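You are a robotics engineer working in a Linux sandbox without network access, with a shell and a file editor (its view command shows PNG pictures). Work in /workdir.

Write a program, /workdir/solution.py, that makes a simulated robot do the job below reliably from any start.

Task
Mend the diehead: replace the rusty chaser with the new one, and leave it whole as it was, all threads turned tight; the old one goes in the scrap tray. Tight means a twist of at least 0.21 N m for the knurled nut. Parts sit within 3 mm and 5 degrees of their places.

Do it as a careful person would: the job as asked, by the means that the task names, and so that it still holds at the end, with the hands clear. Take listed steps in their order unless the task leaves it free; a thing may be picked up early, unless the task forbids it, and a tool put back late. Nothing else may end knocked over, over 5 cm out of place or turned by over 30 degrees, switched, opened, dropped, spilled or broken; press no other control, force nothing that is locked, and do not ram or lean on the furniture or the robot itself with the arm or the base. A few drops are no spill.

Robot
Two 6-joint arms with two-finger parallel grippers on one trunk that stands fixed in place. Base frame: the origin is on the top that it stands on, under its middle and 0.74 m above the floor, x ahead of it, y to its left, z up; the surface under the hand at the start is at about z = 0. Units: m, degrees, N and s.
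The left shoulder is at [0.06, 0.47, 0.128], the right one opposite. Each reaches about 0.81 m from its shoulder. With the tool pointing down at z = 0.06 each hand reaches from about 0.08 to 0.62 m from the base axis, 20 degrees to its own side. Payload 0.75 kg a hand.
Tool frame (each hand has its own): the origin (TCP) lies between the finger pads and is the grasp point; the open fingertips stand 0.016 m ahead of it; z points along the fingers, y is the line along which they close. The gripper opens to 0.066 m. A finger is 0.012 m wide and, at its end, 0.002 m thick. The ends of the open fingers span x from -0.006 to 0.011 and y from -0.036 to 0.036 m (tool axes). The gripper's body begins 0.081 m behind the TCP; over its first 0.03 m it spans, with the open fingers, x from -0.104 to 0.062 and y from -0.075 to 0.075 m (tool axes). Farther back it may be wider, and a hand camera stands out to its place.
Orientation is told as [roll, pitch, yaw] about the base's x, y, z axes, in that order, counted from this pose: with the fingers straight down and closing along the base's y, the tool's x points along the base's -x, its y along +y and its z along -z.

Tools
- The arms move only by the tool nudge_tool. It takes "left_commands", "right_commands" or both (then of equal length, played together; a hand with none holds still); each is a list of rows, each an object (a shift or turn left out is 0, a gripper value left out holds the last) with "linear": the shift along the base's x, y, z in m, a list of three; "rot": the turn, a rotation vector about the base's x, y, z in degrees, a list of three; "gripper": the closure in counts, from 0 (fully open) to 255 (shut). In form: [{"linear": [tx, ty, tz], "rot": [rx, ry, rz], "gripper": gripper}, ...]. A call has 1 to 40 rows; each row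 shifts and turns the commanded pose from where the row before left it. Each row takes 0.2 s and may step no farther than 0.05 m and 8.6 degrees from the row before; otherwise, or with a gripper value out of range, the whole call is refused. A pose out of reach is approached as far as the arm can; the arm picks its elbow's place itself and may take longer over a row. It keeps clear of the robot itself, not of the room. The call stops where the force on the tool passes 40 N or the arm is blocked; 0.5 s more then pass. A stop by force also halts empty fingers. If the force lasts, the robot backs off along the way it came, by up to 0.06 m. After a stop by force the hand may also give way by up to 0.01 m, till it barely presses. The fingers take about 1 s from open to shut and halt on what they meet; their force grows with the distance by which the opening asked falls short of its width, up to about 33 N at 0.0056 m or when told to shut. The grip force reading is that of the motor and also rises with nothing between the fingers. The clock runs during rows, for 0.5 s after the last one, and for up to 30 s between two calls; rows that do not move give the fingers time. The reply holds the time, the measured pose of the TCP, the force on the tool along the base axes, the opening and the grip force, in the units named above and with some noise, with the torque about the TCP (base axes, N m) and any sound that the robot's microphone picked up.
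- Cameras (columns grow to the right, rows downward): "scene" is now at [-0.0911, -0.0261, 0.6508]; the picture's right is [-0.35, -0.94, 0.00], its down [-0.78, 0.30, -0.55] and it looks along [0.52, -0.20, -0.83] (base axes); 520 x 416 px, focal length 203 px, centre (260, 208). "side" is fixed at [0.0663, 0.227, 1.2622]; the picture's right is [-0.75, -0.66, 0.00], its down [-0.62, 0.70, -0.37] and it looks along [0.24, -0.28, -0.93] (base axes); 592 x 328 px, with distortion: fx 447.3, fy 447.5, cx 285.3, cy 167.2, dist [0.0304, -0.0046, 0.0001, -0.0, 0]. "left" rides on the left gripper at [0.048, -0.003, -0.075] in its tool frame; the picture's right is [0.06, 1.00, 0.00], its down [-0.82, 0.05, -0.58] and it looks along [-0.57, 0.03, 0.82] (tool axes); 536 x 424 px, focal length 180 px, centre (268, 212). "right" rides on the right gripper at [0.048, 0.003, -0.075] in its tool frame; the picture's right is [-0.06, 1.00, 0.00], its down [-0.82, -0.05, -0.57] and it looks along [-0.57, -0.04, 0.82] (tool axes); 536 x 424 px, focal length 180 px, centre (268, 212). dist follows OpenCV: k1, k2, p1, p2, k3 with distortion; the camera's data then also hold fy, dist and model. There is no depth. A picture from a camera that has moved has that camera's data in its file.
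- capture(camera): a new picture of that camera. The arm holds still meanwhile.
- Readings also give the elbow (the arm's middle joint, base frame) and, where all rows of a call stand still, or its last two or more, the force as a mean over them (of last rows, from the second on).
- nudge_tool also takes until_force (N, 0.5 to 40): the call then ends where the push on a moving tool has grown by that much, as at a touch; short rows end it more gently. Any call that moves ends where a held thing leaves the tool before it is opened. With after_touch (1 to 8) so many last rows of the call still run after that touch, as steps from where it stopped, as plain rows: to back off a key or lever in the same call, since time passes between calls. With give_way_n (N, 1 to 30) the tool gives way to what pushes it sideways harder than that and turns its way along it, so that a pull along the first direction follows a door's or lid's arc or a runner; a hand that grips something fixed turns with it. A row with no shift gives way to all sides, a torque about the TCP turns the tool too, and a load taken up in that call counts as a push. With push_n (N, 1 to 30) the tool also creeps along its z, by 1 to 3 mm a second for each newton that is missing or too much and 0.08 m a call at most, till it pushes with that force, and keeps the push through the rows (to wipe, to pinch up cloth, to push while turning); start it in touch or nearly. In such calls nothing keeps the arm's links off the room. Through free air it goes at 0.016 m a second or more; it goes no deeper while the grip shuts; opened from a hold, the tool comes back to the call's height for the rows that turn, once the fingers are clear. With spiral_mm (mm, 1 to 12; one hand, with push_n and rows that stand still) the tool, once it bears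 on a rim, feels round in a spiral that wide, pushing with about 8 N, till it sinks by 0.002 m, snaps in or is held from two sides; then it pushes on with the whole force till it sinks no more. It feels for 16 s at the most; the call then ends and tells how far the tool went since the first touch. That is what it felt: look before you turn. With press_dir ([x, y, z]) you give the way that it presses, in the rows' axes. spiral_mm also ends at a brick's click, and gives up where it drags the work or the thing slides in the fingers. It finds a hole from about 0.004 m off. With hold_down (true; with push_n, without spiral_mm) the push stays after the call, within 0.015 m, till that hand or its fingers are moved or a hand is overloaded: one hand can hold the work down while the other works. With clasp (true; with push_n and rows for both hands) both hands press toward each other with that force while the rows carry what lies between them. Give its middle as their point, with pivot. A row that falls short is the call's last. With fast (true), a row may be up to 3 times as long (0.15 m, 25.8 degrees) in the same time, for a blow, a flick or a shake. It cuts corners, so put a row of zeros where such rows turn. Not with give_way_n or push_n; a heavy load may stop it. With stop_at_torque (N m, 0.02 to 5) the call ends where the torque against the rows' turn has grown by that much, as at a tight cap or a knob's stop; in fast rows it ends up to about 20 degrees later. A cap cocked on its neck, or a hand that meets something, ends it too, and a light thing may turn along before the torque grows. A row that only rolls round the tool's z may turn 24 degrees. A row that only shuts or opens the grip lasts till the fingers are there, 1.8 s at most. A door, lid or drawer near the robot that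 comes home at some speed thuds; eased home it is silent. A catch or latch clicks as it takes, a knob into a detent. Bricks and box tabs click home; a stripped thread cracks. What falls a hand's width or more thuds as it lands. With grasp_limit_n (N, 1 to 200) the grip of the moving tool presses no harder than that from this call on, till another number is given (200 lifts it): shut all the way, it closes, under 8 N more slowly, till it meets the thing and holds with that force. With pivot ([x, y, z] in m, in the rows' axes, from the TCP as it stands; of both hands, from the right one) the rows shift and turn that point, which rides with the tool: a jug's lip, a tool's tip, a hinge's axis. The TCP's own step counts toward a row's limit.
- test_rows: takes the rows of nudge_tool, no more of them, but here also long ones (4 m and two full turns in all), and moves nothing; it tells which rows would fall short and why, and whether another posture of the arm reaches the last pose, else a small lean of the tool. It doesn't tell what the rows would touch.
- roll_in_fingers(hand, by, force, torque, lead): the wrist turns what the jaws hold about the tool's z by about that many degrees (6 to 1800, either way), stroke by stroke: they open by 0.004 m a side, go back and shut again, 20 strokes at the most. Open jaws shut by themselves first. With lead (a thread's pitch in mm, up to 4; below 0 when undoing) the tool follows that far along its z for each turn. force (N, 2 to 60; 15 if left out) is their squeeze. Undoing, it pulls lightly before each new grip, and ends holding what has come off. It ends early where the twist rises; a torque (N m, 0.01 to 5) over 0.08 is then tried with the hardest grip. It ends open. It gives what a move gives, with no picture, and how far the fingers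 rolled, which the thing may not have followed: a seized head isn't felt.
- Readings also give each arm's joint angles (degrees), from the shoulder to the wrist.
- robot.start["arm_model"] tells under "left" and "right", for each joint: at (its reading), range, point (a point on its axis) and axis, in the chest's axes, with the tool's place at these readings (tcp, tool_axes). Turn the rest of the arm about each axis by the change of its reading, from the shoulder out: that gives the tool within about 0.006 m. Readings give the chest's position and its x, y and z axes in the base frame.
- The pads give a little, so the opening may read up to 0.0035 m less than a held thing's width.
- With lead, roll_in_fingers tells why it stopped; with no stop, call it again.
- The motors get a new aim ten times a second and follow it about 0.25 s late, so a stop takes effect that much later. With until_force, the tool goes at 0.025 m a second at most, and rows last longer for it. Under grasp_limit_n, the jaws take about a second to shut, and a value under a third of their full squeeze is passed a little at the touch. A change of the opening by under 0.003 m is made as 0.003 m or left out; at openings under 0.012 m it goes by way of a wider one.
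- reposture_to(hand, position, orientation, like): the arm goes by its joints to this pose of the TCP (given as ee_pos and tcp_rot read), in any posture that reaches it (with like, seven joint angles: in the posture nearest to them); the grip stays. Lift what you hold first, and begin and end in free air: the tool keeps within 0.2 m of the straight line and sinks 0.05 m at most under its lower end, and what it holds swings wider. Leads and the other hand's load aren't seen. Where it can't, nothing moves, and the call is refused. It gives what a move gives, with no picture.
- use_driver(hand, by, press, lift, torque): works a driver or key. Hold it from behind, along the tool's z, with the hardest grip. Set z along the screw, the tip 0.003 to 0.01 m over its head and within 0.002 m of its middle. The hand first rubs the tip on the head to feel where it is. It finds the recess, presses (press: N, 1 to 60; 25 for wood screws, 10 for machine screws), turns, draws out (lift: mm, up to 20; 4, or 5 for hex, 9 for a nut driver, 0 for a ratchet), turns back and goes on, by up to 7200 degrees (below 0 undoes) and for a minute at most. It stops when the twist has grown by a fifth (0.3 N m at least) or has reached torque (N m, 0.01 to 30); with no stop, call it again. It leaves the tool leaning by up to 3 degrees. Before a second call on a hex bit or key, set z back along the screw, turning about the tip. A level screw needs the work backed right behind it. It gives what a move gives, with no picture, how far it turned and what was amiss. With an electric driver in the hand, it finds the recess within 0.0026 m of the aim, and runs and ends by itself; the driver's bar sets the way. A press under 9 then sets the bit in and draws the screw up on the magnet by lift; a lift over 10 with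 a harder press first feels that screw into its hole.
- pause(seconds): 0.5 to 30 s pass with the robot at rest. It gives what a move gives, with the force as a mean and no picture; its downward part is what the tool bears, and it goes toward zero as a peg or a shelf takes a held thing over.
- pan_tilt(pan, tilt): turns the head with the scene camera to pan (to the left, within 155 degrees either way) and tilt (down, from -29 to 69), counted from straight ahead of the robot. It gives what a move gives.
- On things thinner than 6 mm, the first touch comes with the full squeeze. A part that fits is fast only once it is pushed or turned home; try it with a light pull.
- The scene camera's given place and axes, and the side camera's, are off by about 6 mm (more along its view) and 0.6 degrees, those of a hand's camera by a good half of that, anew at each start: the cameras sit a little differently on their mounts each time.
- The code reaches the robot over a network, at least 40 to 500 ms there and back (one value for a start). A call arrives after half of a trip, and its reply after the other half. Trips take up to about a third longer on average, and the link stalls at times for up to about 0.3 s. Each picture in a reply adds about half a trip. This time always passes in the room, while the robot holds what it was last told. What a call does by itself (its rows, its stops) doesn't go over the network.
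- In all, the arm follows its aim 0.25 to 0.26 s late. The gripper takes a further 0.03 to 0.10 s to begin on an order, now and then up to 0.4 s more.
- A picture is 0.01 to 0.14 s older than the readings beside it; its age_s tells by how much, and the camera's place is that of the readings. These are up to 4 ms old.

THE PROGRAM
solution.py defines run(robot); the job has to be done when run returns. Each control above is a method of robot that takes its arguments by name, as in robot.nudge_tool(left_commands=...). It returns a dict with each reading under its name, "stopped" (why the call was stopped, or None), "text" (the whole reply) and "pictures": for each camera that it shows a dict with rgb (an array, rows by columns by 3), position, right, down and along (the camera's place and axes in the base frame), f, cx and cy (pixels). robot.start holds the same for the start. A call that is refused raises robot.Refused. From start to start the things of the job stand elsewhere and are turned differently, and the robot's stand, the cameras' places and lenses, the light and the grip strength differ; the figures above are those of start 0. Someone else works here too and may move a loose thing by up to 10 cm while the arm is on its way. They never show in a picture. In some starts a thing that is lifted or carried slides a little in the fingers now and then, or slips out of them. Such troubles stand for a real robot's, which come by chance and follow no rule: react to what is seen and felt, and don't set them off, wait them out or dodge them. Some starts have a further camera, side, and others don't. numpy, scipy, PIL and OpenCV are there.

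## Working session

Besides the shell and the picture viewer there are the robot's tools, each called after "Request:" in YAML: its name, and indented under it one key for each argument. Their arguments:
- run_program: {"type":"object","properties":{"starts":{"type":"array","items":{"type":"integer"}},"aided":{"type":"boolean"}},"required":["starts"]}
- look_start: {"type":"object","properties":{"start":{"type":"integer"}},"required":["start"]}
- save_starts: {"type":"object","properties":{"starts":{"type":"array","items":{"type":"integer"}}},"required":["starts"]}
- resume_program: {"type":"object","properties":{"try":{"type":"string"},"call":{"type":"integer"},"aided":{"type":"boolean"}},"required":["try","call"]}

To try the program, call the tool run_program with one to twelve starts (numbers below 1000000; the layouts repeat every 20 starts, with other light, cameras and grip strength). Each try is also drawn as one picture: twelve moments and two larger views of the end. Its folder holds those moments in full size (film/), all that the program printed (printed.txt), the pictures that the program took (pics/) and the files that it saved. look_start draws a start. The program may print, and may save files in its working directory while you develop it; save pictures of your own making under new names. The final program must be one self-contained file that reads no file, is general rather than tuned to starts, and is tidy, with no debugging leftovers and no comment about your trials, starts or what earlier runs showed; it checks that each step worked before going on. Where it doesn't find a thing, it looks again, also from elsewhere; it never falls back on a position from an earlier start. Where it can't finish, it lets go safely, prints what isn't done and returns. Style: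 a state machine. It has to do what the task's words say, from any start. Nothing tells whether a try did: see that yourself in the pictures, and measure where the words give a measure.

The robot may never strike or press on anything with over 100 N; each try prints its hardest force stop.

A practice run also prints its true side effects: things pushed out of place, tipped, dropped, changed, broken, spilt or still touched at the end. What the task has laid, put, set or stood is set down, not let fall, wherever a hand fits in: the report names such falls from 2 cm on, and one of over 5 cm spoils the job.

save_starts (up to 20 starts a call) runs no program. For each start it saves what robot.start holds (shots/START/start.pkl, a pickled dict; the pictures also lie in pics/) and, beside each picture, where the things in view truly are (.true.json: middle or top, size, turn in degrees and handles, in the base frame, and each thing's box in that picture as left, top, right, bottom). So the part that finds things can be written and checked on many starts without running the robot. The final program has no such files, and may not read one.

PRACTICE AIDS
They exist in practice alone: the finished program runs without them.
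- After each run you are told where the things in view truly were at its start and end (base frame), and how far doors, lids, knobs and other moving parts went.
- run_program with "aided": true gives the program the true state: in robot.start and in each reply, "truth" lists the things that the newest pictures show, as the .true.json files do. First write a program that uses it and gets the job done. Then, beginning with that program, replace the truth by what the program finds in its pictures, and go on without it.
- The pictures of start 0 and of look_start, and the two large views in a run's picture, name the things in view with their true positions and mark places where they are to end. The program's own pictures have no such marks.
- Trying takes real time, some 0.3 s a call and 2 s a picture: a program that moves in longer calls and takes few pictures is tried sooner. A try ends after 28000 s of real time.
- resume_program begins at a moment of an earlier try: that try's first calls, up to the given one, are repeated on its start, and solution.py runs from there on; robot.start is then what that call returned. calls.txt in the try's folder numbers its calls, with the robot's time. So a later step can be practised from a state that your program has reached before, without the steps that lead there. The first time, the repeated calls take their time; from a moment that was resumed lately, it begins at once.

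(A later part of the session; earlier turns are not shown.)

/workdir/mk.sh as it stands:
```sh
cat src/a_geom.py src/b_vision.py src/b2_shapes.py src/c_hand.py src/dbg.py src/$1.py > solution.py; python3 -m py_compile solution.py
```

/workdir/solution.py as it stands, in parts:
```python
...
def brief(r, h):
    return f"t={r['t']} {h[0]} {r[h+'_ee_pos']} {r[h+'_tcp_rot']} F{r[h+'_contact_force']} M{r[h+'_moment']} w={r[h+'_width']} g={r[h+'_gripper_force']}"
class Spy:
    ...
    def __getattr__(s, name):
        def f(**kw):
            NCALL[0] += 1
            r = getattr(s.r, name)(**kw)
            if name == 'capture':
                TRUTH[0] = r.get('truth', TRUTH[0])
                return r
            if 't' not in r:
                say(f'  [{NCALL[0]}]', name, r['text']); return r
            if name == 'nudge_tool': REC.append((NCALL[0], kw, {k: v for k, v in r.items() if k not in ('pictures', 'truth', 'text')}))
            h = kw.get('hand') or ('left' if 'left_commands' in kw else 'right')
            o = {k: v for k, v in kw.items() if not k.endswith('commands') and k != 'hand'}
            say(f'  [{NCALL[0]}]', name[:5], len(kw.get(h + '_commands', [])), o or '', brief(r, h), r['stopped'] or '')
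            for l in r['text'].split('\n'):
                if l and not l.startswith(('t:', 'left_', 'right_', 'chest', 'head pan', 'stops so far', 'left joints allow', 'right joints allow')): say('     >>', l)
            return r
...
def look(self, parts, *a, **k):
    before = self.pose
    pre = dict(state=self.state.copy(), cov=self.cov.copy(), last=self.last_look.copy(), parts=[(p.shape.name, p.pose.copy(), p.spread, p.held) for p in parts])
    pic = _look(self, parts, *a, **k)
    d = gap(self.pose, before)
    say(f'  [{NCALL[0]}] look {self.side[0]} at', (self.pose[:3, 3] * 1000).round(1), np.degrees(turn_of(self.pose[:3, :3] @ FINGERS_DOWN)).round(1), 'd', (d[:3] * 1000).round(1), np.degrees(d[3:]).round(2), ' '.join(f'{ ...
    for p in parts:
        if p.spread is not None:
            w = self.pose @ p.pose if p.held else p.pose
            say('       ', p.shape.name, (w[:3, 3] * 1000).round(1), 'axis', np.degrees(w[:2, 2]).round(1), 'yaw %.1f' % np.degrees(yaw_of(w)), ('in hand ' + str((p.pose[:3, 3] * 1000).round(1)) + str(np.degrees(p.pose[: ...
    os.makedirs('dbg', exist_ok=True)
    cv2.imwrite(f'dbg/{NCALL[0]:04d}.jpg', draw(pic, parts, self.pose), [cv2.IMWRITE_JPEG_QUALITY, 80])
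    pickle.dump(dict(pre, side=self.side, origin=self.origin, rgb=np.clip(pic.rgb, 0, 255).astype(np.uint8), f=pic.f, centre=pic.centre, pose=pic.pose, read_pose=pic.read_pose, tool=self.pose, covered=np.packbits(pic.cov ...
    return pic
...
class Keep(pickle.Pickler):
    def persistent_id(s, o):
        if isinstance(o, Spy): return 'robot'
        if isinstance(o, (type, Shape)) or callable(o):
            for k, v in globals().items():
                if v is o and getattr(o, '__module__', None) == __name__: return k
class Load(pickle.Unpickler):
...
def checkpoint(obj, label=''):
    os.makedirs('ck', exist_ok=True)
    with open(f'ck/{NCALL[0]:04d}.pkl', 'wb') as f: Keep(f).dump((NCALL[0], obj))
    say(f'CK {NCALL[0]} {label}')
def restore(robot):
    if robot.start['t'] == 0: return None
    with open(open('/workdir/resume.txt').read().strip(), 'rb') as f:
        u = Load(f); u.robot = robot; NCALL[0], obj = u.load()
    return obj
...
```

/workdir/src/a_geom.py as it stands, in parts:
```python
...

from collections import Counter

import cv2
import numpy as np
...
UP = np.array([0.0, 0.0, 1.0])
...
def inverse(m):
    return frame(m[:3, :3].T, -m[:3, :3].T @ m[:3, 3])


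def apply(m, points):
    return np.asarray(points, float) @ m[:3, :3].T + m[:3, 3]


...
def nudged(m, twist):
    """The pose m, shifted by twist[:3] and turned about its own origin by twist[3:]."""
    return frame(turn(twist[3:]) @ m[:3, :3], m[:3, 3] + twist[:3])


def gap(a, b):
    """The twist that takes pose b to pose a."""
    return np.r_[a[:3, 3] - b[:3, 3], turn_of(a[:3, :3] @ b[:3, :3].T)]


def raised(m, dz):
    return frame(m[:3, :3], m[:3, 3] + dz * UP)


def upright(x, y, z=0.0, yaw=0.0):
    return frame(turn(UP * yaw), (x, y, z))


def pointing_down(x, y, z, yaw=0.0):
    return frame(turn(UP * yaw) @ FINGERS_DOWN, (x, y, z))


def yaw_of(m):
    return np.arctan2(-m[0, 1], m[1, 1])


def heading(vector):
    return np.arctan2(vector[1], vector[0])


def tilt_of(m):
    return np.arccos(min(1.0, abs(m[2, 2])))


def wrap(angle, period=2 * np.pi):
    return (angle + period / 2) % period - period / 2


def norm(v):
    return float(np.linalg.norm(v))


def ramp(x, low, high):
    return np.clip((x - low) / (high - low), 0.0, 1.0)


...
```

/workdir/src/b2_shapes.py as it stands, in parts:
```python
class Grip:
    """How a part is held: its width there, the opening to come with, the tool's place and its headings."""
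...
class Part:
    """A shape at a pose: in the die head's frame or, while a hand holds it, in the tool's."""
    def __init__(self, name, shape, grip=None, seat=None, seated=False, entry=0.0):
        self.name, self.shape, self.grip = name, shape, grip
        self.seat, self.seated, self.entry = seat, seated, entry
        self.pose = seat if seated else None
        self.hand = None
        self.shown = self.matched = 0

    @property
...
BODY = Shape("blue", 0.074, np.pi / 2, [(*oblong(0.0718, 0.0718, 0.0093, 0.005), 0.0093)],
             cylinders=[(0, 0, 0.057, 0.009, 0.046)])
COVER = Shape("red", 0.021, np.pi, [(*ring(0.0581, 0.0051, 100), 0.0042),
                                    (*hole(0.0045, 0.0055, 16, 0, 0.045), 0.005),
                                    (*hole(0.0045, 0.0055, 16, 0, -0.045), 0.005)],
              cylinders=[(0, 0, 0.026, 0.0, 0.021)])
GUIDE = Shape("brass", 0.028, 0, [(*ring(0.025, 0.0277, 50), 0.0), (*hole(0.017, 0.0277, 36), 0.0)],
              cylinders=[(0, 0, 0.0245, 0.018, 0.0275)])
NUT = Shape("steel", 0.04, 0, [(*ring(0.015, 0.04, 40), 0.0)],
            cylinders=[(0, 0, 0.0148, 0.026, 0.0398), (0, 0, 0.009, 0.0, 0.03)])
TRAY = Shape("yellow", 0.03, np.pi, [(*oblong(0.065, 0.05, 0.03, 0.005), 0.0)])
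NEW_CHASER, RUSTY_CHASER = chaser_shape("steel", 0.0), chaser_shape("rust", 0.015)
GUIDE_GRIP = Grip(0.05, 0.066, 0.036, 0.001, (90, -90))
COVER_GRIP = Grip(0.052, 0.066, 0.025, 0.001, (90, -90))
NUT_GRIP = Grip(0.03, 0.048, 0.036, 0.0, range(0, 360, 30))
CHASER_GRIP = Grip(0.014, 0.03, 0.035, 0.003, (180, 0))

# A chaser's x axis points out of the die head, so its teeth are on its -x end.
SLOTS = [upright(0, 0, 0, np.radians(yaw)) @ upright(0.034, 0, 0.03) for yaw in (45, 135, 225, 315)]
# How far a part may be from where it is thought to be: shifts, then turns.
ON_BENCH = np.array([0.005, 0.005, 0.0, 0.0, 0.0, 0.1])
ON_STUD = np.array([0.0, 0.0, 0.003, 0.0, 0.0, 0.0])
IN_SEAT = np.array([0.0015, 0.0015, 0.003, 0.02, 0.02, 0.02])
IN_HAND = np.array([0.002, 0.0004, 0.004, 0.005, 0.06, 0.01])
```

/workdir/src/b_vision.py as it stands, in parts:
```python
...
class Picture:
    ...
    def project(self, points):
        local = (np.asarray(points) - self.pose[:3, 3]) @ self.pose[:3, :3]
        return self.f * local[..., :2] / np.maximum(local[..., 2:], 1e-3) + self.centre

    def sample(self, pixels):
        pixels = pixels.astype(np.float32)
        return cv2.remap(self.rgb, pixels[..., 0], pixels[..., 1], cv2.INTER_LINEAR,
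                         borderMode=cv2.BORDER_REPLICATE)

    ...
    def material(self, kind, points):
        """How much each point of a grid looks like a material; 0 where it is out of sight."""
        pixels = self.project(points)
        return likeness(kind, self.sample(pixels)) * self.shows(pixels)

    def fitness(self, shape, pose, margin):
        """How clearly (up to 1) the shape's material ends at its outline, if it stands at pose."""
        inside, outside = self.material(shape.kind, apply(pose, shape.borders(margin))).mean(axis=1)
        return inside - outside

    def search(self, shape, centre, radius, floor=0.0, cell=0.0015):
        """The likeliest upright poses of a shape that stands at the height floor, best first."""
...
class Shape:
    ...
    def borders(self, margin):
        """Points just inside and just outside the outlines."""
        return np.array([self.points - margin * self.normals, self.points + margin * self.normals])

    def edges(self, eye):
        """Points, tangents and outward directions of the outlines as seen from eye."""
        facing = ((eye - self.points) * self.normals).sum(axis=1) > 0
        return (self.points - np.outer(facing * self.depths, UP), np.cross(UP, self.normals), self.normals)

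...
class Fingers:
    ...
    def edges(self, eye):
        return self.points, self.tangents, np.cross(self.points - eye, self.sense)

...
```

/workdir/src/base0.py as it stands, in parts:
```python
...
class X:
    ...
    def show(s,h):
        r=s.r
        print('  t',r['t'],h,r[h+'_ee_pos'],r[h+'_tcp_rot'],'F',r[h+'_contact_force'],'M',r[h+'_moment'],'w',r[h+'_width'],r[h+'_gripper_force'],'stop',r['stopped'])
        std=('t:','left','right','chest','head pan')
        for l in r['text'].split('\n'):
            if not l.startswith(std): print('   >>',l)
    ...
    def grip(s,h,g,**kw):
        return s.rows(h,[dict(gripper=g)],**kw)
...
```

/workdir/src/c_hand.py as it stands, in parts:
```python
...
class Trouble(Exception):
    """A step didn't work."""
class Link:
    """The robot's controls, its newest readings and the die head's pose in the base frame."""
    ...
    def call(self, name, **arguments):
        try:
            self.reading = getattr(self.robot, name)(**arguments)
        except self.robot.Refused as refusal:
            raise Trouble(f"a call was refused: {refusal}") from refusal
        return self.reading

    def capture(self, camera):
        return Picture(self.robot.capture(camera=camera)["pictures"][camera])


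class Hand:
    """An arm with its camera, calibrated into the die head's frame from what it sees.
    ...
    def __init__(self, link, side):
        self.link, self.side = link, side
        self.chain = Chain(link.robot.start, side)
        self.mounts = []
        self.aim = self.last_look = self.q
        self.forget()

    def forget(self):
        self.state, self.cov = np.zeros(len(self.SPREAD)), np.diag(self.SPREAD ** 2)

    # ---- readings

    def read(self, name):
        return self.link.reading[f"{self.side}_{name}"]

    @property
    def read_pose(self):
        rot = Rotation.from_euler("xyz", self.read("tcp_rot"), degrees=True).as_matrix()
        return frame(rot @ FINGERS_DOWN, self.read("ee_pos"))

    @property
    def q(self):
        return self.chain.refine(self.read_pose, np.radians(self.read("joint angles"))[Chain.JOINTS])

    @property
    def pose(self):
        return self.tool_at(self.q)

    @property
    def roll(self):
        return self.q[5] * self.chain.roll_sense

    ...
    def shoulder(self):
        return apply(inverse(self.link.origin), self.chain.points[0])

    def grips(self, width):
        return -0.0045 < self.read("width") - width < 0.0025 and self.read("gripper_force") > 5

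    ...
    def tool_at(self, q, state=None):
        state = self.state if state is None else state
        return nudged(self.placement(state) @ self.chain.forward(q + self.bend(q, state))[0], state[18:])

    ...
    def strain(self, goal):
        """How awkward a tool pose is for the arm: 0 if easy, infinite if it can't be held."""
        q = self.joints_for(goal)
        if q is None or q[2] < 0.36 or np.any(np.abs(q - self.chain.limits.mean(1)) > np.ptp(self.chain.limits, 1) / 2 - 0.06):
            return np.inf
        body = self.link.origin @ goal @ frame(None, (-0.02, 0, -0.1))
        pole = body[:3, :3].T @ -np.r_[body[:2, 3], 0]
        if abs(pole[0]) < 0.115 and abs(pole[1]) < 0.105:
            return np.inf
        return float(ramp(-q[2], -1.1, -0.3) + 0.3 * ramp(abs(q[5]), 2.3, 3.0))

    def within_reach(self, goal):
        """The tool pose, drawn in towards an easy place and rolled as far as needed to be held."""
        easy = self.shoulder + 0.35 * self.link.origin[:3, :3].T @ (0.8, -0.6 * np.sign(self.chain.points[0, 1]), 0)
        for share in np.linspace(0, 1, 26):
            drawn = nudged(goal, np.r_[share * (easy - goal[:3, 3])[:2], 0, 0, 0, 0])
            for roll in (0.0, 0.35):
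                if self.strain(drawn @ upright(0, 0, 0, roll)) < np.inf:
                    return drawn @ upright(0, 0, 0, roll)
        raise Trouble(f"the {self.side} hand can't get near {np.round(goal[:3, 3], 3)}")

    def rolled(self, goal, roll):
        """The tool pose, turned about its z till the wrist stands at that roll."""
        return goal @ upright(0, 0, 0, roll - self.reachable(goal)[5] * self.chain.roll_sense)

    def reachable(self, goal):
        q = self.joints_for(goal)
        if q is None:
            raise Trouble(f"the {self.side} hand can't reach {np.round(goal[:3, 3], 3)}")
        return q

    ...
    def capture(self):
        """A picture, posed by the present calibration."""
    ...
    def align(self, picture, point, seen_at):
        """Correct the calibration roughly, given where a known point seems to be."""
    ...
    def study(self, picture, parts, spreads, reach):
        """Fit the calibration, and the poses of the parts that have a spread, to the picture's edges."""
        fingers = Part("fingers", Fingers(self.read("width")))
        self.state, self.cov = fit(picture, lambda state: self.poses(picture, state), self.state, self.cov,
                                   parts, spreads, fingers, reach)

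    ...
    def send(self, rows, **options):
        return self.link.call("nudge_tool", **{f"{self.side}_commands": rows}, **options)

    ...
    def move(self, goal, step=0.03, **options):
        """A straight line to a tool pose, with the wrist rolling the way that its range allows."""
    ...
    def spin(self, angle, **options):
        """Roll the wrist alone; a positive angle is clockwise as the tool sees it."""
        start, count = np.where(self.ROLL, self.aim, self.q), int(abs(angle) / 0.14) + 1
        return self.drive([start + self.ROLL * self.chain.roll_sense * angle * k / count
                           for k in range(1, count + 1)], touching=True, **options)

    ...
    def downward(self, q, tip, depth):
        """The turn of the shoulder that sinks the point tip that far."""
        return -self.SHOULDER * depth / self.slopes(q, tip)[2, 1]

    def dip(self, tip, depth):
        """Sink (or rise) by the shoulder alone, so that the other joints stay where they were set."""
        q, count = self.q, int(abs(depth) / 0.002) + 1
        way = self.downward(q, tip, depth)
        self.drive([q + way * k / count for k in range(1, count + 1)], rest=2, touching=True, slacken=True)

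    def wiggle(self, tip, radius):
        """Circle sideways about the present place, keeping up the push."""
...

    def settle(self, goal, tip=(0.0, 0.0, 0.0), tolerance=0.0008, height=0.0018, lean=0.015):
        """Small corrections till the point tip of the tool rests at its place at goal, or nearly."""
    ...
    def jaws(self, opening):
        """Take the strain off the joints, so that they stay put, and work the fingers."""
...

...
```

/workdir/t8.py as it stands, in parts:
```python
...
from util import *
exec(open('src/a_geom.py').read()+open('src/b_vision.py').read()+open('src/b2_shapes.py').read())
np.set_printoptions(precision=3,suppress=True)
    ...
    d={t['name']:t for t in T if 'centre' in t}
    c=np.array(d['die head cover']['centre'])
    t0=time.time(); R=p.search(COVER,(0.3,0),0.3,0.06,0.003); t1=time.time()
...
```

```bash
cd /workdir && cat > src/d_bench.py <<'E'


# ---------------------------------------------------------------- looks and moves on the bench

class Bench:
    """What is known of the parts, and the looks and moves that the job is made of."""

    def __init__(self, robot):
        self.link = Link(robot)
        self.hands = [Hand(self.link, side) for side in ("left", "right")]
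        self.body = Part("die head", BODY, seat=np.eye(4), seated=True)
        self.cover = Part("cover", COVER, COVER_GRIP, upright(0, 0, 0.06), True, 0.014)
        self.guide = Part("pipe guide", GUIDE, GUIDE_GRIP, upright(0, 0, 0.063), True, 0.018)
        self.nuts = [Part(f"{side} nut", NUT, NUT_GRIP, upright(0, y, 0.066), True, 0.008)
                     for side, y in (("left", 0.045), ("right", -0.045))]
        self.rusty = Part("rusty chaser", RUSTY_CHASER, CHASER_GRIP, entry=0.016)
        self.new = Part("new chaser", NEW_CHASER, CHASER_GRIP, entry=0.016)
        self.tray = Part("scrap tray", TRAY)
        self.landmarks = [self.body, self.cover, self.guide, *self.nuts]
        self.movable = [self.cover, self.guide, *self.nuts, self.rusty, self.new]

    def load(self, hand):
        return next((part for part in self.movable if part.hand is hand), None)

    # ---- looking

    def look(self, hand, spreads=(), picture=None, reach=8):
        """Calibrate on the seated parts and measure those with a spread, also one that slid in the fingers."""
        picture, spreads, held = picture or hand.capture(), dict(spreads), self.load(hand)
        if held:
            if not hand.grips(held.grip.width):
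                raise Trouble(f"the {held.name} has left the fingers")
            spreads[held], before = IN_HAND, held.pose
        hand.study(picture, [p for p in self.landmarks if p.seated and p not in spreads] + list(spreads), spreads, reach)
        if held:
            slide = gap(held.pose, before)
            if not held.recognised or (norm(slide[:3]) < 0.0015 and norm(slide[3:]) < 0.03):
                held.pose = before
        return picture

    def sight(self, hand, part, radius=0.0):
        """Whether the hand's camera finds a part where it is thought to be, or within radius of there."""
        picture, kept = hand.capture(), (hand.state, hand.cov, part.pose)
        spread = ON_BENCH if not part.seated else ON_STUD if part.shape is NUT else FIXED
        found = picture.search(part.shape, part.pose[:2, 3], radius, part.pose[2, 3]) if radius and not part.seated else []
        for pose in [part.turned_like(pose) for pose in found] + [part.pose]:
            part.pose = pose
            self.look(hand, {part: spread}, picture)
            if part.recognised:
                return True
            hand.state, hand.cov, part.pose = kept
        return False

    def expect(self, hand, part, radius=0.0):
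        if not self.sight(hand, part, radius):
            part.lost = not part.seated
            raise Trouble(f"the {part.name} isn't where it was")

    def overlook(self, hand, point, height, swing=0.0):
        """Bring the hand's camera to a view of a point, turned by swing from the arm's own heading."""
        facing = upright(point[0], point[1], 0, heading(point[:2] - hand.shoulder[:2]) + swing)
        self.travel(hand, hand.within_reach(facing @ pointing_down(-0.03, 0, height)), WIDE_OPEN)

    def nearest_hands(self, point):
        return sorted(self.hands, key=lambda hand: norm(point[:2] - hand.shoulder[:2]))

    def locate(self, part):
        """Search the mat for a loose part, from more and more places, and check each find from close by."""
        last = np.eye(4) if part.pose is None else part.pose
        ruled_out = [other.pose[:2, 3] for other in self.movable
                     if other is not part and other.pose is not None and not other.lost and not other.seated]
        for hand in self.nearest_hands(last[:3, 3]):
            for swing in (0.0, 2.1, -2.1):
                self.overlook(hand, last[:3, 3], 0.19, swing)
                for pose in self.look(hand).search(part.shape, last[:2, 3], 0.28):
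                    if any(norm(pose[:2, 3] - place) < 0.015 for place in ruled_out):
                        continue
                    part.pose = part.turned_like(pose)
                    checker = self.nearest_hands(pose[:3, 3])[0]
                    self.overlook(checker, pose[:3, 3], 0.15)
                    if self.sight(checker, part, 0.03):
                        part.lost = part.oriented = False
                        return
                    part.pose = last
                    ruled_out.append(pose[:2, 3])
        raise Trouble(f"the {part.name} can't be found")

    def sits(self, hand, part):
        """Whether a look shows a part in its seat; if it is near that, its pose is the one seen."""
        part.pose = part.seat
        self.look(hand, {part: IN_SEAT})
        error = gap(part.pose, part.seat)
        return part.recognised and norm(error[:3]) < 0.002 and norm(error[3:]) < 0.05

    # ---- planning

    def easiest(self, part, places, leans=(0.0,)):
        """The strain, hand and tool pose (in the part's frame) that hold it most easily at all these places."""
        best = (np.inf, None, None)
        for hand, yaw, lean in product(self.hands, part.grip.yaws, leans):
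            tool = part.grip.tool(yaw, lean)
            strain = 3 * abs(lean)
            for place, lift in product(places, (0.04, 0.0)):
                strain += hand.strain(raised(place, lift) @ tool) if strain < best[0] else 0
            if strain < best[0]:
                best = (strain, hand, tool)
        return best

    def spot(self, part, hands):
        """A free place on the mat where the held part can be set down, and that these hands reach."""
        cell = 0.004
        x, y = np.meshgrid(np.arange(-0.06, 0.5, cell), np.arange(-0.42, 0.42, cell))
        grid = np.dstack([x, y, 0 * x])
        picture = self.link.capture("scene")
        free = cv2.blur(np.minimum(picture.material("mat", grid), picture.material("mat", grid + 0.02 * UP)), (3, 3))
        room = cell * cv2.distanceTransform(np.uint8(free > 0.5), cv2.DIST_L2, 5)
        points = apply(inverse(self.link.origin), grid)[..., :2]

        def distance(point):
            return np.linalg.norm(points - point[:2], axis=2)

        for other in self.movable:
            if other.pose is not None and not other.hand:
                room = np.minimum(room, distance(other.pose[:3, 3]) - other.shape.radius)
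        needed = max(part.shape.radius + 0.012, part.grip.opening / 2 + 0.018)
        cost = distance(np.zeros(2)) + 0.15 * ramp(-room, -needed - 0.025, -needed) + 0.3 * ramp(-abs(y), -0.16, -0.06)
        cost[(room < needed) | (np.hypot(x, y) < 0.16)] = np.inf
        for hand in hands:
            span = distance(hand.shoulder)
            cost += np.where((span > 0.2) & (span < 0.56), 0.6 * ramp(span, 0.42, 0.56), np.inf)
        for _ in range(20):
            at = np.unravel_index(cost.argmin(), cost.shape)
            if cost[at] == np.inf:
                break
            places = [upright(*points[at], 0, yaw_of(part.place) + yaw) for yaw in np.radians([0, 45, -45, 90, -90, 135, -135, 180])]
            strains = [part.hand.strain(place @ inverse(part.pose)) + 0.01 * k for k, place in enumerate(places)]
            if min(strains) < np.inf:
                return places[np.argmin(strains)]
            cost[distance(points[at]) < 0.02] = np.inf
        raise Trouble(f"there is no free place for the {part.name}")

    # ---- moving

    def cross(self, hand, goal, opening=None):
        """Go to a tool pose over the top of what stands on the bench."""
        held, way = self.load(hand), gap(goal, hand.pose)
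        top = max(part.pose[2, 3] + part.shape.height for part in self.landmarks if part.seated)
        level = top + 0.012 + held.pose[2, 3] if held else 0.14
        if norm(way[:2]) > 0.015 or norm(way[3:]) > 0.3:
            if hand.pose[2, 3] < level - 0.005:
                hand.move(hand.within_reach(raised(hand.pose, level - hand.pose[2, 3])))
            if goal[2, 3] < level - 0.005:
                hand.move(hand.within_reach(raised(goal, level - goal[2, 3])), opening=opening)
        hand.move(goal, step=0.02, opening=opening)

    def retire(self, hand):
        rest = inverse(self.link.origin) @ pointing_down(0.24, 0.36 * hand.sign, 0.24)
        if norm(hand.pose[:3, 3] - rest[:3, 3]) > 0.05:
            self.cross(hand, hand.rolled(rest, 0.0))

    def travel(self, hand, goal, opening=None):
        """Cross to a tool pose, with the other arm out of the way."""
        self.retire(next(other for other in self.hands if other is not hand))
        self.cross(hand, goal, opening)

    def reach_for(self, part, hand, tool):
        """Bring the open fingers round a part."""
        self.travel(hand, raised(part.pose @ tool, 0.035), part.grip.opening)
        self.expect(hand, part, 0.025)
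        hand.settle(raised(part.pose @ tool, 0.025), tolerance=0.002, height=0.004, lean=0.03)
        hand.move(part.pose @ tool, step=0.006)

    def shut_on(self, part, hand, tool):
        self.expect(hand, part)
        hand.settle(part.pose @ tool, tolerance=0.001)
        hand.jaws(0.0)
        if not hand.grips(part.grip.width):
            raise Trouble(f"the fingers didn't close on the {part.name}")

    def hold(self, part, hand, tool):
        """Note that the hand has the part; the pads have centred it between them."""
        error = gap(inverse(hand.pose) @ part.pose, inverse(tool))
        part.pose, part.hand, part.seated = nudged(inverse(tool), error * (1, 0, 1, 0, 1, 0)), hand, False

    def lift(self, part):
        part.hand.move(raised(part.hand.pose, part.entry + 0.012), step=0.004)
        self.look(part.hand)

    def take(self, part, hand, tool):
        self.reach_for(part, hand, tool)
        self.shut_on(part, hand, tool)
        self.hold(part, hand, tool)
        self.lift(part)

    def let_go(self, part, pose):
        """Open the fingers on a part that now rests at pose, and rise clear of it."""
        hand = part.hand
        hand.jaws(part.grip.opening)
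        part.pose, part.hand = pose, None
        hand.move(raised(hand.pose, 0.03), step=0.006)

    def set_down(self, part, place):
        hand = part.hand
        self.travel(hand, raised(place, 0.04) @ inverse(part.pose))
        self.look(hand)
        hand.move(raised(place, 0.008) @ inverse(part.pose), step=0.008)
        hand.settle(raised(place, 0.008) @ inverse(part.pose), tolerance=0.004, height=0.003, lean=0.03)
        hand.move(raised(place, -0.006) @ inverse(part.pose), step=0.003, rest=2, touching=True)
        self.let_go(part, upright(*part.place[:2, 3], place[2, 3], yaw_of(part.place)))
        self.expect(hand, part, 0.025)

    def park(self, part):
        self.set_down(part, self.spot(part, [part.hand]))

    def relay(self, part, onward):
        """Move a part to a free place from which the hand onward can take it."""
        _, hand, tool = self.easiest(part, [part.pose], LEANS)
        if hand is None:
            raise Trouble(f"the {part.name} is out of reach")
        self.take(part, hand, tool)
        self.set_down(part, self.spot(part, {hand, onward}))

    def fetch(self, part, goals):
        """Take a part so that it can be brought to one of the goals, by way of the mat if need be; tell which."""
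        for _ in range(3):
            ways = [self.easiest(part, [part.pose, goal]) for goal in goals]
            best = int(np.argmin([way[0] + 0.1 * k for k, way in enumerate(ways)]))
            if ways[best][1]:
                self.take(part, *ways[best][1:])
                return goals[best]
            onward = min((self.easiest(part, [goal]) for goal in goals), key=lambda way: way[0])[1]
            if onward is None:
                break
            self.relay(part, onward)
        raise Trouble(f"the {part.name} can't be brought to its place")

    # ---- fitting parts

    def present(self, part, entry, press):
        """Line the held part's foot up with the pose entry and press it down there."""
        hand = part.hand
        self.travel(hand, raised(entry, 0.014) @ inverse(part.pose))
        for _ in range(2):
            self.look(hand)
            q = hand.reachable(entry @ inverse(part.pose))
            above = hand.tool_at(q + hand.downward(q, part.pose[:3, 3], -0.004))
            hand.move(above, step=0.004)
        hand.settle(above, part.pose[:3, 3], lean=0.012)
        hand.dip(part.pose[:3, 3], part.place[2, 3] - entry[2, 3] + press)

    def insert(self, part, lead=0.0):
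        """Put the held part into its seat, entering lead short of it along its x, and let it go."""
        hand, entry = part.hand, raised(part.seat @ upright(-lead, 0), part.entry)

        def entered():
            return part.place[2, 3] < entry[2, 3] - 0.0025

        for _ in range(3):
            self.present(part, entry, 0.008)
            for radius in (0.0015, 0.003):
                if not entered():
                    hand.wiggle(part.pose[:3, 3], radius)
            if entered():
                break
        else:
            raise Trouble(f"the {part.name} doesn't go into its seat")
        for shift in sorted({-lead, lead}):
            hand.move(raised(part.seat @ upright(shift, 0), -0.005) @ inverse(part.pose), step=0.003, rest=2, touching=True)
        self.let_go(part, part.seat)
        part.seated = True
        if not self.sits(hand, part):
            raise Trouble(f"the {part.name} doesn't sit right")

    def nut_tool(self, nut, hand, roll):
        """The tool's pose in a seated nut's frame at which the wrist stands at roll."""
        return inverse(nut.pose) @ hand.rolled(nut.pose @ nut.grip.tool(0.0), roll)

    def comes_off(self, nut, hand):
        """Pull lightly at the gripped nut; tell whether it rises."""
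        before = hand.pose[2, 3]
        hand.dip((0, 0, 0), -0.007)
        return hand.pose[2, 3] > before + 0.003

    def unscrew(self, nut):
        """Turn a nut off its stud, stroke by stroke, and lift it."""
        hand = self.easiest(nut, [nut.pose])[1]
        if hand is None:
            raise Trouble(f"the {nut.name} is out of reach")
        self.reach_for(nut, hand, self.nut_tool(nut, hand, STROKE / 2))
        for _ in range(14):
            self.shut_on(nut, hand, self.nut_tool(nut, hand, STROKE / 2))
            hand.spin(-STROKE)
            if nut.pose[2, 3] > nut.seat[2, 3] + nut.entry - 0.003:
                pose, state = hand.pose, nut.pose
                if self.comes_off(nut, hand):
                    nut.pose = raised(nut.seat, nut.entry - 0.0005 + hand.pose[2, 3] - pose[2, 3])
                    self.hold(nut, hand, nut.grip.tool(yaw_of(hand.pose) - yaw_of(state)))
                    self.lift(nut)
                    return
            hand.jaws(nut.grip.opening)
            hand.spin(STROKE / 2 - hand.roll)
        raise Trouble(f"the {nut.name} doesn't come off")

    def start_thread(self, nut):
        """Set the held nut on its stud and turn it till a light pull doesn't lift it."""
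        hand = nut.hand
        for _ in range(3):
            tool = hand.rolled(raised(nut.seat, nut.entry) @ inverse(nut.pose), -STROKE / 2)
            self.present(nut, raised(upright(*nut.seat[:3, 3], yaw_of(tool @ nut.pose)), nut.entry), 0.004)
            hand.spin(STROKE, stop_at_torque=0.15)
            if not self.comes_off(nut, hand):
                hand.jaws(nut.grip.opening)
                nut.pose, nut.hand, nut.seated = raised(nut.seat, nut.entry - 0.0015), None, True
                return hand
        raise Trouble(f"the {nut.name} doesn't catch its thread")

    def screw_down(self, nut, hand):
        """Turn a started nut down, stroke by stroke, and tighten it."""
        for _ in range(14):
            hand.spin(-STROKE / 2 - hand.roll)
            self.shut_on(nut, hand, self.nut_tool(nut, hand, -STROKE / 2))
            snug = hand.spin(STROKE, rest=3, stop_at_torque=0.15)
            while snug and hand.twist < TIGHT and hand.roll < STROKE / 2:
                hand.spin(0.06, rest=3)
            tight = snug and hand.twist >= TIGHT
            hand.jaws(nut.grip.opening)
            if tight:
                hand.move(raised(hand.pose, 0.03), step=0.006)
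                return
        raise Trouble(f"the {nut.name} doesn't get tight")
E
cat > src/e_job.py <<'E'


# ---------------------------------------------------------------- the job

class Job(Bench):
    """The state machine. Each state does one step, unless that is done already, and names the next."""

    def __init__(self, robot):
        super().__init__(robot)
        self.done = set()

    def find_die_head(self):
        for hand in self.hands:
            self.retire(hand)
        for pan in (0, 20, -20):
            self.link.call("pan_tilt", pan=pan, tilt=60)
            picture = self.link.capture("scene")
            for cover in picture.search(COVER, (0.3, 0.0), 0.3, self.cover.seat[2, 3], 0.003):
                origins = [upright(*cover[:2, 3], 0, yaw) for yaw in np.radians(np.arange(-90, 90))]
                scores = [picture.fitness(BODY, origin, 0.005)
                          + sum(picture.fitness(NUT, origin @ nut.seat, 0.005) for nut in self.nuts) / 4
                          for origin in origins]
                if max(scores) > 0.5:
                    self.link.origin = origins[np.argmax(scores)]
                    return "calibrate"
        raise Trouble("the die head can't be seen")

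    def calibrate(self):
        for hand in self.hands:
            hand.forget()
            self.overlook(hand, np.zeros(3), 0.2)
            picture = hand.capture()
            for cover in picture.search(COVER, (0, 0), 0.07, self.cover.seat[2, 3])[:1]:
                hand.align(picture, self.cover.seat[:3, 3], cover[:3, 3])
            self.look(hand, picture=picture, reach=16)
            for height, swing in ((0.17, 1.6), (0.15, -1.6), (0.17, 0.0)):
                self.overlook(hand, np.zeros(3), height, swing)
                self.look(hand, reach=12)
            if not (self.cover.recognised and self.body.recognised):
                raise Trouble(f"the {hand.side} camera doesn't recognise the die head")
        self.new.lost = self.tray.lost = True
        return "remove_guide"

    def remove_guide(self):
        if self.guide.seated:
            self.fetch(self.guide, [self.guide.pose])
            self.park(self.guide)
        return "remove_nuts"

    def remove_nuts(self):
        for nut in self.nuts:
            if nut.seated:
                self.unscrew(nut)
                self.park(nut)
        return "remove_cover"

    def remove_cover(self):
        if self.cover.seated:
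            self.fetch(self.cover, [self.cover.pose])
            self.park(self.cover)
        return "find_rusty_chaser"

    def find_rusty_chaser(self):
        for hand, swing in product(self.nearest_hands(np.zeros(3)), (0.0, 2.1, -2.1)):
            self.overlook(hand, np.zeros(3), 0.14, swing)
            picture = self.look(hand)
            rust = [picture.material("rust", apply(slot, RUSTY_CHASER.borders(0.003)[:1])).mean() for slot in SLOTS]
            if max(rust) > sorted(rust)[-2] + 0.3:
                self.rusty.pose = self.rusty.seat = self.new.seat = SLOTS[np.argmax(rust)]
                self.rusty.seated = True
                return "scrap_rusty_chaser"
        raise Trouble("no chaser looks rusty")

    def in_tray(self):
        place = (inverse(self.tray.pose) @ self.rusty.pose)[:3, 3]
        return not self.rusty.seated and abs(place[0]) < 0.055 and abs(place[1]) < 0.04

    def scrap_rusty_chaser(self):
        if not self.in_tray():
            tray = self.tray.pose
            goal = self.fetch(self.rusty, [tray @ upright(x, y, TRAY_FLOOR, yaw) for x, y in TRAY_PLACES
                                           for yaw in (0, np.pi / 2)])
            hand = self.rusty.hand
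            self.travel(hand, hand.within_reach(raised(goal, 0.08) @ inverse(self.rusty.pose)))
            self.expect(hand, self.tray, 0.03)
            self.set_down(self.rusty, self.tray.pose @ inverse(tray) @ goal)
        return "find_teeth"

    def end_shine(self, end):
        """How bright the new chaser's -x end looks if it stands at the pose end; None if it can't be seen."""
        view = end @ pointing_down(-0.04, 0, 0.11)
        hand = min(self.hands, key=lambda hand: hand.strain(view))
        if hand.strain(view) == np.inf:
            return None
        self.travel(hand, view, WIDE_OPEN)
        before = self.new.pose
        self.expect(hand, self.new, 0.02)
        y, z = np.meshgrid(np.linspace(-0.004, 0.004, 9), np.linspace(0.008, 0.025, 12))
        face = apply(self.new.pose @ inverse(before) @ end, np.dstack([np.full_like(y, -0.018), y, z]))
        picture = hand.capture()
        return float(picture.sample(picture.project(face))[..., [0, 2]].mean())

    def find_teeth(self):
        for _ in range(3):
            if self.new.oriented or self.new.seated:
                return "fit_new_chaser"
            shine = [self.end_shine(self.new.pose @ upright(0, 0, 0, yaw)) for yaw in (0, np.pi)]
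            if None in shine or max(shine) < 1.15 * min(shine):
                self.relay(self.new, self.nearest_hands(self.new.seat[:3, 3])[0])
            else:
                self.new.pose = self.new.pose @ upright(0, 0, 0, np.pi * np.argmax(shine))
                self.new.oriented = True
        raise Trouble("the new chaser's teeth can't be made out")

    def refit(self, part, lead=0.0):
        """Put a part into its seat, unless a look shows it there."""
        if part.seated:
            hand = self.nearest_hands(part.seat[:3, 3])[0]
            self.overlook(hand, part.seat[:3, 3], 0.14)
            if self.sits(hand, part):
                return
        self.fetch(part, [part.seat])
        self.insert(part, lead)

    def fit_new_chaser(self):
        if not self.new.oriented:
            return "find_teeth"
        self.refit(self.new, lead=0.0015)
        return "fit_cover"

    def fit_cover(self):
        self.refit(self.cover)
        return "fit_nuts"

    def fit_nuts(self):
        for nut in self.nuts:
            if nut.name in self.done:
                continue
            if nut.seated:
                hand = self.easiest(nut, [nut.pose])[1]
                self.reach_for(nut, hand, self.nut_tool(nut, hand, -STROKE / 2))
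            else:
                self.fetch(nut, [nut.seat @ upright(0, 0, 0, yaw) for yaw in (0, np.pi)])
                hand = self.start_thread(nut)
            self.screw_down(nut, hand)
            if not self.sits(hand, nut):
                raise Trouble(f"the {nut.name} is tight before it is down")
            self.done.add(nut.name)
        return "fit_guide"

    def fit_guide(self):
        self.refit(self.guide)
        return "withdraw"

    def withdraw(self):
        for hand in self.hands:
            self.retire(hand)
        return "finished"

    def recover(self):
        """After a trouble: set down what a hand still holds, open the fingers and rise."""
        for hand in self.hands:
            held = self.load(hand)
            if held and hand.grips(held.grip.width):
                hand.move(raised(hand.pose, 0.025), step=0.005)
                self.park(held)
            elif held:
                held.pose, held.hand, held.lost = upright(*held.place[:2, 3], 0, yaw_of(held.place)), None, True
            elif hand.read("gripper_force") > 5:
                hand.jaws(hand.read("width") + 0.014)

    def work(self):
        state, troubles = "find_die_head", Counter()
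        while state != "finished":
            try:
                self.recover()
                for part in [*self.movable, self.tray]:
                    if part.lost:
                        self.locate(part)
                state = getattr(self, state)()
            except Trouble as trouble:
                print(f"{state}: {trouble}")
                troubles[state] += 1
                if troubles[state] > 5:
                    break
        return state


def run(robot):
    Job(robot).work()
E
python3 - <<'E'
s=open('src/a_geom.py').read()
s=s.replace("from collections import Counter\n","from collections import Counter\nfrom itertools import product\n")
open('src/a_geom.py','w').write(s)
s=open('src/b2_shapes.py').read()
s=s.replace('''        self.hand = None
        self.shown''','''        self.hand = None
        self.lost = self.oriented = False
        self.shown''')
s=s.replace('''    @property
    def recognised(self):''','''    def turned_like(self, pose):
        """Of the upright poses that look the same as pose, the one that is turned most like the part."""
        if self.pose is None:
            return pose
        change = wrap(yaw_of(pose) - yaw_of(self.pose), self.shape.period) if self.shape.period else 0.0
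        return upright(*pose[:3, 3], yaw_of(self.pose) + change)

    @property
    def recognised(self):''')
s=s.replace('''# A chaser's x axis''','''WIDE_OPEN = 0.066
LEANS = (0.0, 0.12, -0.12, 0.24, -0.24, 0.36, -0.36, 0.5, -0.5)
STROKE = 5.0
TIGHT = 0.42
TRAY_FLOOR = 0.004
TRAY_PLACES = ((0, 0), (0.025, 0.012), (-0.025, 0.012), (0.025, -0.012), (-0.025, -0.012))

# A chaser's x axis''')
s=s.replace("ON_BENCH = ","FIXED = np.zeros(6)\nON_BENCH = ")
s=s.replace("CHASER_GRIP = Grip(0.014, 0.03,","CHASER_GRIP = Grip(0.014, 0.026,")
open('src/b2_shapes.py','w').write(s)
s=open('src/c_hand.py').read()
s=s.replace('''        self.mounts = []
''','''        self.sign = np.sign(self.chain.points[0, 1])
        self.mounts = []
''')
s=s.replace("-0.6 * np.sign(self.chain.points[0, 1])","-0.6 * self.sign")
s=s.replace('''    def grips(self, width):''','''    @property
    def twist(self):
        """The torque against a clockwise roll of the tool."""
        return -float(np.dot(self.read("moment"), self.read_pose[:3, 2]))

    def grips(self, width):''')
s=s.replace('''        if q is None or q[2] < 0.36 or np.any(np.abs(q - self.chain.limits.mean(1)) > np.ptp(self.chain.limits, 1) / 2 - 0.06):
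            return np.inf''','''        if q is None or q[2] < 0.36 or np.min((self.chain.limits - q[:, None]) * (-1, 1)) < 0.15:
            return np.inf''')
s=s.replace("for roll in (0.0, 0.35):","for roll in (0.0, 0.4):")
open('src/c_hand.py','w').write(s)
E
python3 - <<'E'
import pickle,numpy as np
st=pickle.load(open('/workdir/shots/0/start.pkl','rb'))
print(st['arm_model']['left']['range'],st['arm_model']['right']['range'])
E
```

```text
[[-175.0, 175.0], [-104.0, 70.0], [0.0, 0.0], [2.0, 178.0], [-175.0, 175.0], [-105.0, 126.0], [-175.0, 175.0]] [[-175.0, 175.0], [-104.0, 70.0], [0.0, 0.0], [2.0, 178.0], [-175.0, 175.0], [-105.0, 126.0], [-175.0, 175.0]]
```

```bash
cd /workdir && sed -i 's/for roll in (0.0, 0.4):/for roll in (0.0, 0.5):/' src/c_hand.py && sed -i 's/    def work(self):\n//' src/e_job.py && python3 - <<'E'
s=open('src/e_job.py').read()
s=s.replace('''    def work(self):
        state, troubles = "find_die_head", Counter()''','''    def work(self, state="find_die_head"):
        troubles = Counter()''')
open('src/e_job.py','w').write(s)
E
cat > src/dbg.py <<'E'

# ---- development only
import pickle, os, sys, time, traceback, builtins
np.set_printoptions(precision=4, suppress=True, linewidth=200)
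LOG = open('dbg.txt', 'w')
NCALL = [0]
TRUTH = [None]
def say(*a):
    builtins.print(*a, file=LOG, flush=True)
def print(*a):
    say(f'!! [{NCALL[0]}]', *a); builtins.print(f'[{NCALL[0]}]', *a)
def mm(v): return (np.asarray(v) * 1000).round(1)
def brief(r, h):
    return f"t={r['t']} {h[0]} {r[h+'_ee_pos']} {r[h+'_tcp_rot']} F{r[h+'_contact_force']} M{r[h+'_moment']} w={r[h+'_width']} g={r[h+'_gripper_force']}"
class Spy:
    def __init__(s, robot):
        s.r = robot; s.start = robot.start; s.Refused = robot.Refused
    def __getattr__(s, name):
        def f(**kw):
            NCALL[0] += 1
            r = getattr(s.r, name)(**kw)
            if name == 'capture':
                TRUTH[0] = r.get('truth', None)
                return r
            h = kw.get('hand') or ('left' if 'left_commands' in kw else 'right')
            o = {k: v for k, v in kw.items() if not k.endswith('commands') and k != 'hand'}
            say(f'  [{NCALL[0]}]', name[:5], len(kw.get(h + '_commands', [])), o or '', brief(r, h))
            if r['stopped']: say(f'  STOP [{NCALL[0]}]', r['stopped'], r[h+'_contact_force'], r[h+'_moment'])
            for l in r['text'].split('\n'):
                if l and not l.startswith(('t:', 'left_', 'right_', 'chest', 'head pan', 'stops so far', 'left joints allow', 'right joints allow', 'Stopped', 'stopped')): say('     >>', l[:200])
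            return r
        return f
def draw(picture, parts, spreads, scale=2):
    im = cv2.resize(np.clip(picture.rgb[:, :, ::-1], 0, 255).astype(np.uint8), None, fx=scale, fy=scale, interpolation=cv2.INTER_CUBIC)
    for p in parts:
        pl = p.place
        pts = apply(pl, p.shape.edges(apply(inverse(pl), picture.pose[:3, 3]))[0])
        for u in picture.project(pts):
            if abs(u).max() < 2000: cv2.circle(im, tuple(np.round((u + .5) * scale - .5).astype(int)), 1, (255, 255, 0) if p not in spreads else (255, 0, 255), -1)
    return im
TRUE_NAME = {'cover': 'die head cover', 'left nut': 'knurled nut', 'right nut': 'knurled nut'}
def true_of(link, p):
    c = [(apply(inverse(link.origin), t['centre']), t) for t in TRUTH[0] or [] if 'centre' in t and t['name'] == TRUE_NAME.get(p.name, p.name)]
    if not c or not hasattr(link, 'true_origin'): return ''
    c = [(np.array(t['centre']) - link.true_origin, t) for _, t in c]
    mid = apply(p.place, (0, 0, p.shape.height / 2))
    v, t = min(c, key=lambda c: norm(c[0] - mid))
    return f"| err {mm(mid - v).round(0)} Tyaw {t.get('yaw')} Ttilt {t.get('tilt')}"
_study = Hand.study
def study(self, picture, parts, spreads, reach):
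    before = self.pose; pre = dict(state=self.state.copy(), cov=self.cov.copy(), parts=[(p.name, p.pose.copy(), spreads.get(p), bool(p.hand)) for p in parts])
    old = {p: p.pose for p in parts}
    _study(self, picture, parts, spreads, reach)
    d = gap(self.pose, before)
    say(f'  [{NCALL[0]}] look {self.side[0]}', mm(self.pose[:3, 3]).round(0), 'd', mm(d[:3]), np.degrees(d[3:]).round(1), ' '.join(f'{p.name.replace(" ", "")[:5]}:{p.matched}/{p.shown}' for p in parts))
    for p in spreads:
        w = p.place; e = gap(p.pose, old[p])
        if p.hand: say('       held', p.name, 'slide', mm(e[:3]), np.degrees(e[3:]).round(1), true_of(self.link, p))
        else: say('       ', p.name, mm(w[:3, 3]), np.degrees(w[:2, 2]).round(1) if tilt_of(w) > 1e-3 else '', 'yaw %.1f' % np.degrees(yaw_of(w)), true_of(self.link, p))
    os.makedirs('dbg', exist_ok=True)
    cv2.imwrite(f'dbg/{NCALL[0]:04d}.jpg', draw(picture, parts, spreads), [cv2.IMWRITE_JPEG_QUALITY, 70])
    pickle.dump(dict(pre, side=self.side, origin=self.link.origin, png=cv2.imencode('.jpg', np.clip(picture.rgb, 0, 255).astype(np.uint8), [cv2.IMWRITE_JPEG_QUALITY, 97, cv2.IMWRITE_JPEG_SAMPLING_FACTOR, cv2.IMWRITE_JPEG_SAMPLING_FACTOR_444])[1], f=picture.f, centre=picture.centre, pose=picture.pose, read_pose=picture.read_pose, q=picture.q, mount=picture.mount, tool=self.pose, width=self.read('width'), truth=TRUTH[0], post=self.state, postparts=[p.pose for p in parts]), open(f'dbg/{NCALL[0]:04d}.pkl', 'wb'))
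Hand.study = study
_settle = Hand.settle
def settle(self, goal, *a, **k):
    n = NCALL[0]; _settle(self, goal, *a, **k); e = gap(self.pose, goal)
    say('  settle', NCALL[0] - n, mm(e[:3]), np.degrees(e[3:]).round(1))
Hand.settle = settle
_spin = Hand.spin
def spin(self, angle, **k):
    a, r = self.pose, self.roll; out = _spin(self, angle, **k)
    say('  spin %.0f/%.0f' % (np.degrees(self.roll - r), np.degrees(angle)), 'drift', mm(self.pose[:3, 3] - a[:3, 3]), 'lean', np.degrees(self.pose[:2, 2]).round(1), 'twist %.2f' % self.twist)
    return out
Hand.spin = spin
def traced(cls, name, show):
    inner = getattr(cls, name)
    def f(self, *a, **k):
        out = inner(self, *a, **k)
        say(f'  * [{NCALL[0]}] {name}', show(self, out, *a, **k))
        return out
    setattr(cls, name, f)
def tip_at(self, out, tip, *a, **k): return str(mm(apply(self.pose, tip))) + str(np.degrees(self.pose[:2, 2]).round(1)) + str(self.read('contact_force'))
traced(Hand, 'dip', tip_at); traced(Hand, 'wiggle', tip_at)
traced(Bench, 'spot', lambda s, o, part, hands: f'{part.name} base {mm((s.link.origin @ o)[:2, 3])} yaw {np.degrees(yaw_of(o)):.0f}')
traced(Bench, 'hold', lambda s, o, part, hand, tool: f'{part.name} {hand.side} {mm(part.pose[:3, 3])} {np.degrees(part.pose[:2, 2]).round(1)} w={hand.read("width")} g={hand.read("gripper_force")} q={np.degrees(hand.q).round(0)}')
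traced(Bench, 'sits', lambda s, o, hand, part: f'{part.name} {o}')
traced(Bench, 'locate', lambda s, o, part: f'{part.name}')
traced(Job, 'end_shine', lambda s, o, end: o)
_let_go = Bench.let_go
def let_go(self, part, pose):
    e = gap(part.place, pose); say('  * let_go', part.name, mm(e[:3]), np.degrees(e[3:]).round(1), part.hand.read('contact_force')); _let_go(self, part, pose)
Bench.let_go = let_go

class Keep(pickle.Pickler):
    def persistent_id(s, o):
        if isinstance(o, Spy): return 'robot'
        if isinstance(o, (type, Shape, Grip)):
            for k, v in globals().items():
                if v is o and getattr(o, '__module__', None) == __name__: return k
class Load(pickle.Unpickler):
    def persistent_load(s, k): return s.robot if k == 'robot' else globals()[k]
def checkpoint(obj, label=''):
    os.makedirs('ck', exist_ok=True)
    with open(f'ck/{NCALL[0]:04d}.pkl', 'wb') as f: Keep(f).dump((NCALL[0], obj))
    say(f'CK {NCALL[0]} {label}')
def restore(robot):
    if robot.start['t'] == 0: return None
    with open(open('/workdir/resume.txt').read().strip(), 'rb') as f:
        u = Load(f); u.robot = robot; NCALL[0], obj = u.load()
    return obj
def stated(name):
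    inner = getattr(Job, name)
    def f(self):
        checkpoint((self, name), f'{name} t={self.link.reading["t"]} cpu={time.process_time():.0f}')
        return inner(self)
    setattr(Job, name, f)
for _n in list(vars(Job)):
    if _n.startswith(('find_', 'calib', 'remove_', 'scrap_', 'fit_', 'withdraw', 'inspect')): stated(_n)
def run(robot):
    spy = Spy(robot)
    job, state = restore(spy) or (Job(spy), 'find_die_head')
    if robot.start['t'] == 0:
        for t in robot.start.get('truth') or []:
            if t['name'] == 'die head cover': job.link.true_origin = np.array([*t['centre'][:2], 0])
    try:
        out = job.work(state)
    except Exception:
        out = 'CRASH ' + traceback.format_exc()[-900:]
    print('END', out, 't=%.0f' % job.link.reading['t'], 'cpu=%.0f' % time.process_time())
E
cat > mk.sh <<'E'
# mk.sh [final]
if [ "$1" = final ]; then cat src/a_geom.py src/b_vision.py src/b2_shapes.py src/c_hand.py src/d_bench.py src/e_job.py > solution.py
else cat src/a_geom.py src/b_vision.py src/b2_shapes.py src/c_hand.py src/d_bench.py src/e_job.py src/dbg.py > solution.py; fi
python3 -m py_compile solution.py; python3 -m pyflakes solution.py 2>/dev/null | head
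E
mkdir -p src_old/exp && mv src/e[1-6].py src/base0.py src_old/exp/ ; sh mk.sh; df -h /workdir | tail -1; du -sh runs; nproc
```

```text
/dev/vda        252G  2.1G   80G   3% /
601M	runs
2
```

Request:
run_program:
  starts: [5]
  aided: true

```text
start 5: the program ran to its end; ended at 589 s after 242 calls; force stops 0; side effects: none; picture: runs/020_start5/film.png
truly, at the start (base frame, m): chaser middle [0.331, 0.009, 0.045], turned -45.0 degrees; chaser middle [0.331, 0.057, 0.045], turned 45.0 degrees; new chaser middle [0.202, 0.105, 0.015], turned -168.0 degrees; die head cover middle [0.307, 0.033, 0.07], turned -90.0 degrees; pipe guide middle [0.307, 0.033, 0.077], turned -90.0 degrees; knurled nut middle [0.307, 0.078, 0.086], turned -90.0 degrees; knurled nut middle [0.307, -0.012, 0.086], turned -90.0 degrees; rusty chaser middle [0.283, 0.057, 0.045], turned 135.0 degrees; scrap tray top [0.318, -0.148, 0.004], turned -92.0 degrees; stop rod middle [0.374, 0.25, 0.059], turned -90.0 degrees; taper shank middle [0.287, 0.29, 0.047], turned -90.0 degrees; scrap tray middle [0.318, -0.148, 0.015], turned -92.0 degrees; planet pin middle [0.2, 0.235, 0.036], turned -90.0 degrees; planet pin middle [0.2, 0.282, 0.036], turned -90.0 degrees; sun gear spindle middle [0.374, 0.33, 0.058], turned -90.0 degrees; planet pin middle [0.2, 0.329, 0.036], turned -90.0 degrees
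truly, at the end (base frame, m): chaser middle [0.331, 0.009, 0.045], turned -45.0 degrees; chaser middle [0.331, 0.057, 0.045], turned 45.0 degrees; new chaser middle [0.202, 0.105, 0.015], turned -168.0 degrees; chaser middle [0.283, 0.009, 0.045], turned -135.0 degrees; die head cover middle [0.307, 0.033, 0.071], turned -90.0 degrees; pipe guide middle [0.098, 0.162, 0.014], turned -90.0 degrees; knurled nut middle [0.316, 0.153, 0.02], turned -9.0 degrees; knurled nut middle [0.348, 0.011, 0.086], turned -148.0 degrees; rusty chaser middle [0.283, 0.057, 0.045], turned 135.0 degrees; scrap tray top [0.318, -0.148, 0.004], turned -92.0 degrees; scrap tray middle [0.318, -0.148, 0.015], turned -92.0 degrees; planet pin middle [0.2, 0.329, 0.036], turned -90.0 degrees; taper shank middle [0.287, 0.29, 0.047], turned -90.0 degrees; rod buffer middle [0.2, 0.382, 0.023], turned -90.0 degrees; planet pin middle [0.2, 0.282, 0.036], turned -90.0 degrees; sun gear spindle middle [0.374, 0.33, 0.058], turned -90.0 degrees
[232] remove_nuts: the right nut isn't where it was
[234] remove_nuts: the right nut isn't where it was
[236] remove_nuts: the right nut isn't where it was
[238] remove_nuts: the right nut isn't where it was
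[240] remove_nuts: the right nut isn't where it was
[242] remove_nuts: the right nut isn't where it was
[242] END remove_nuts t=588 cpu=12
```

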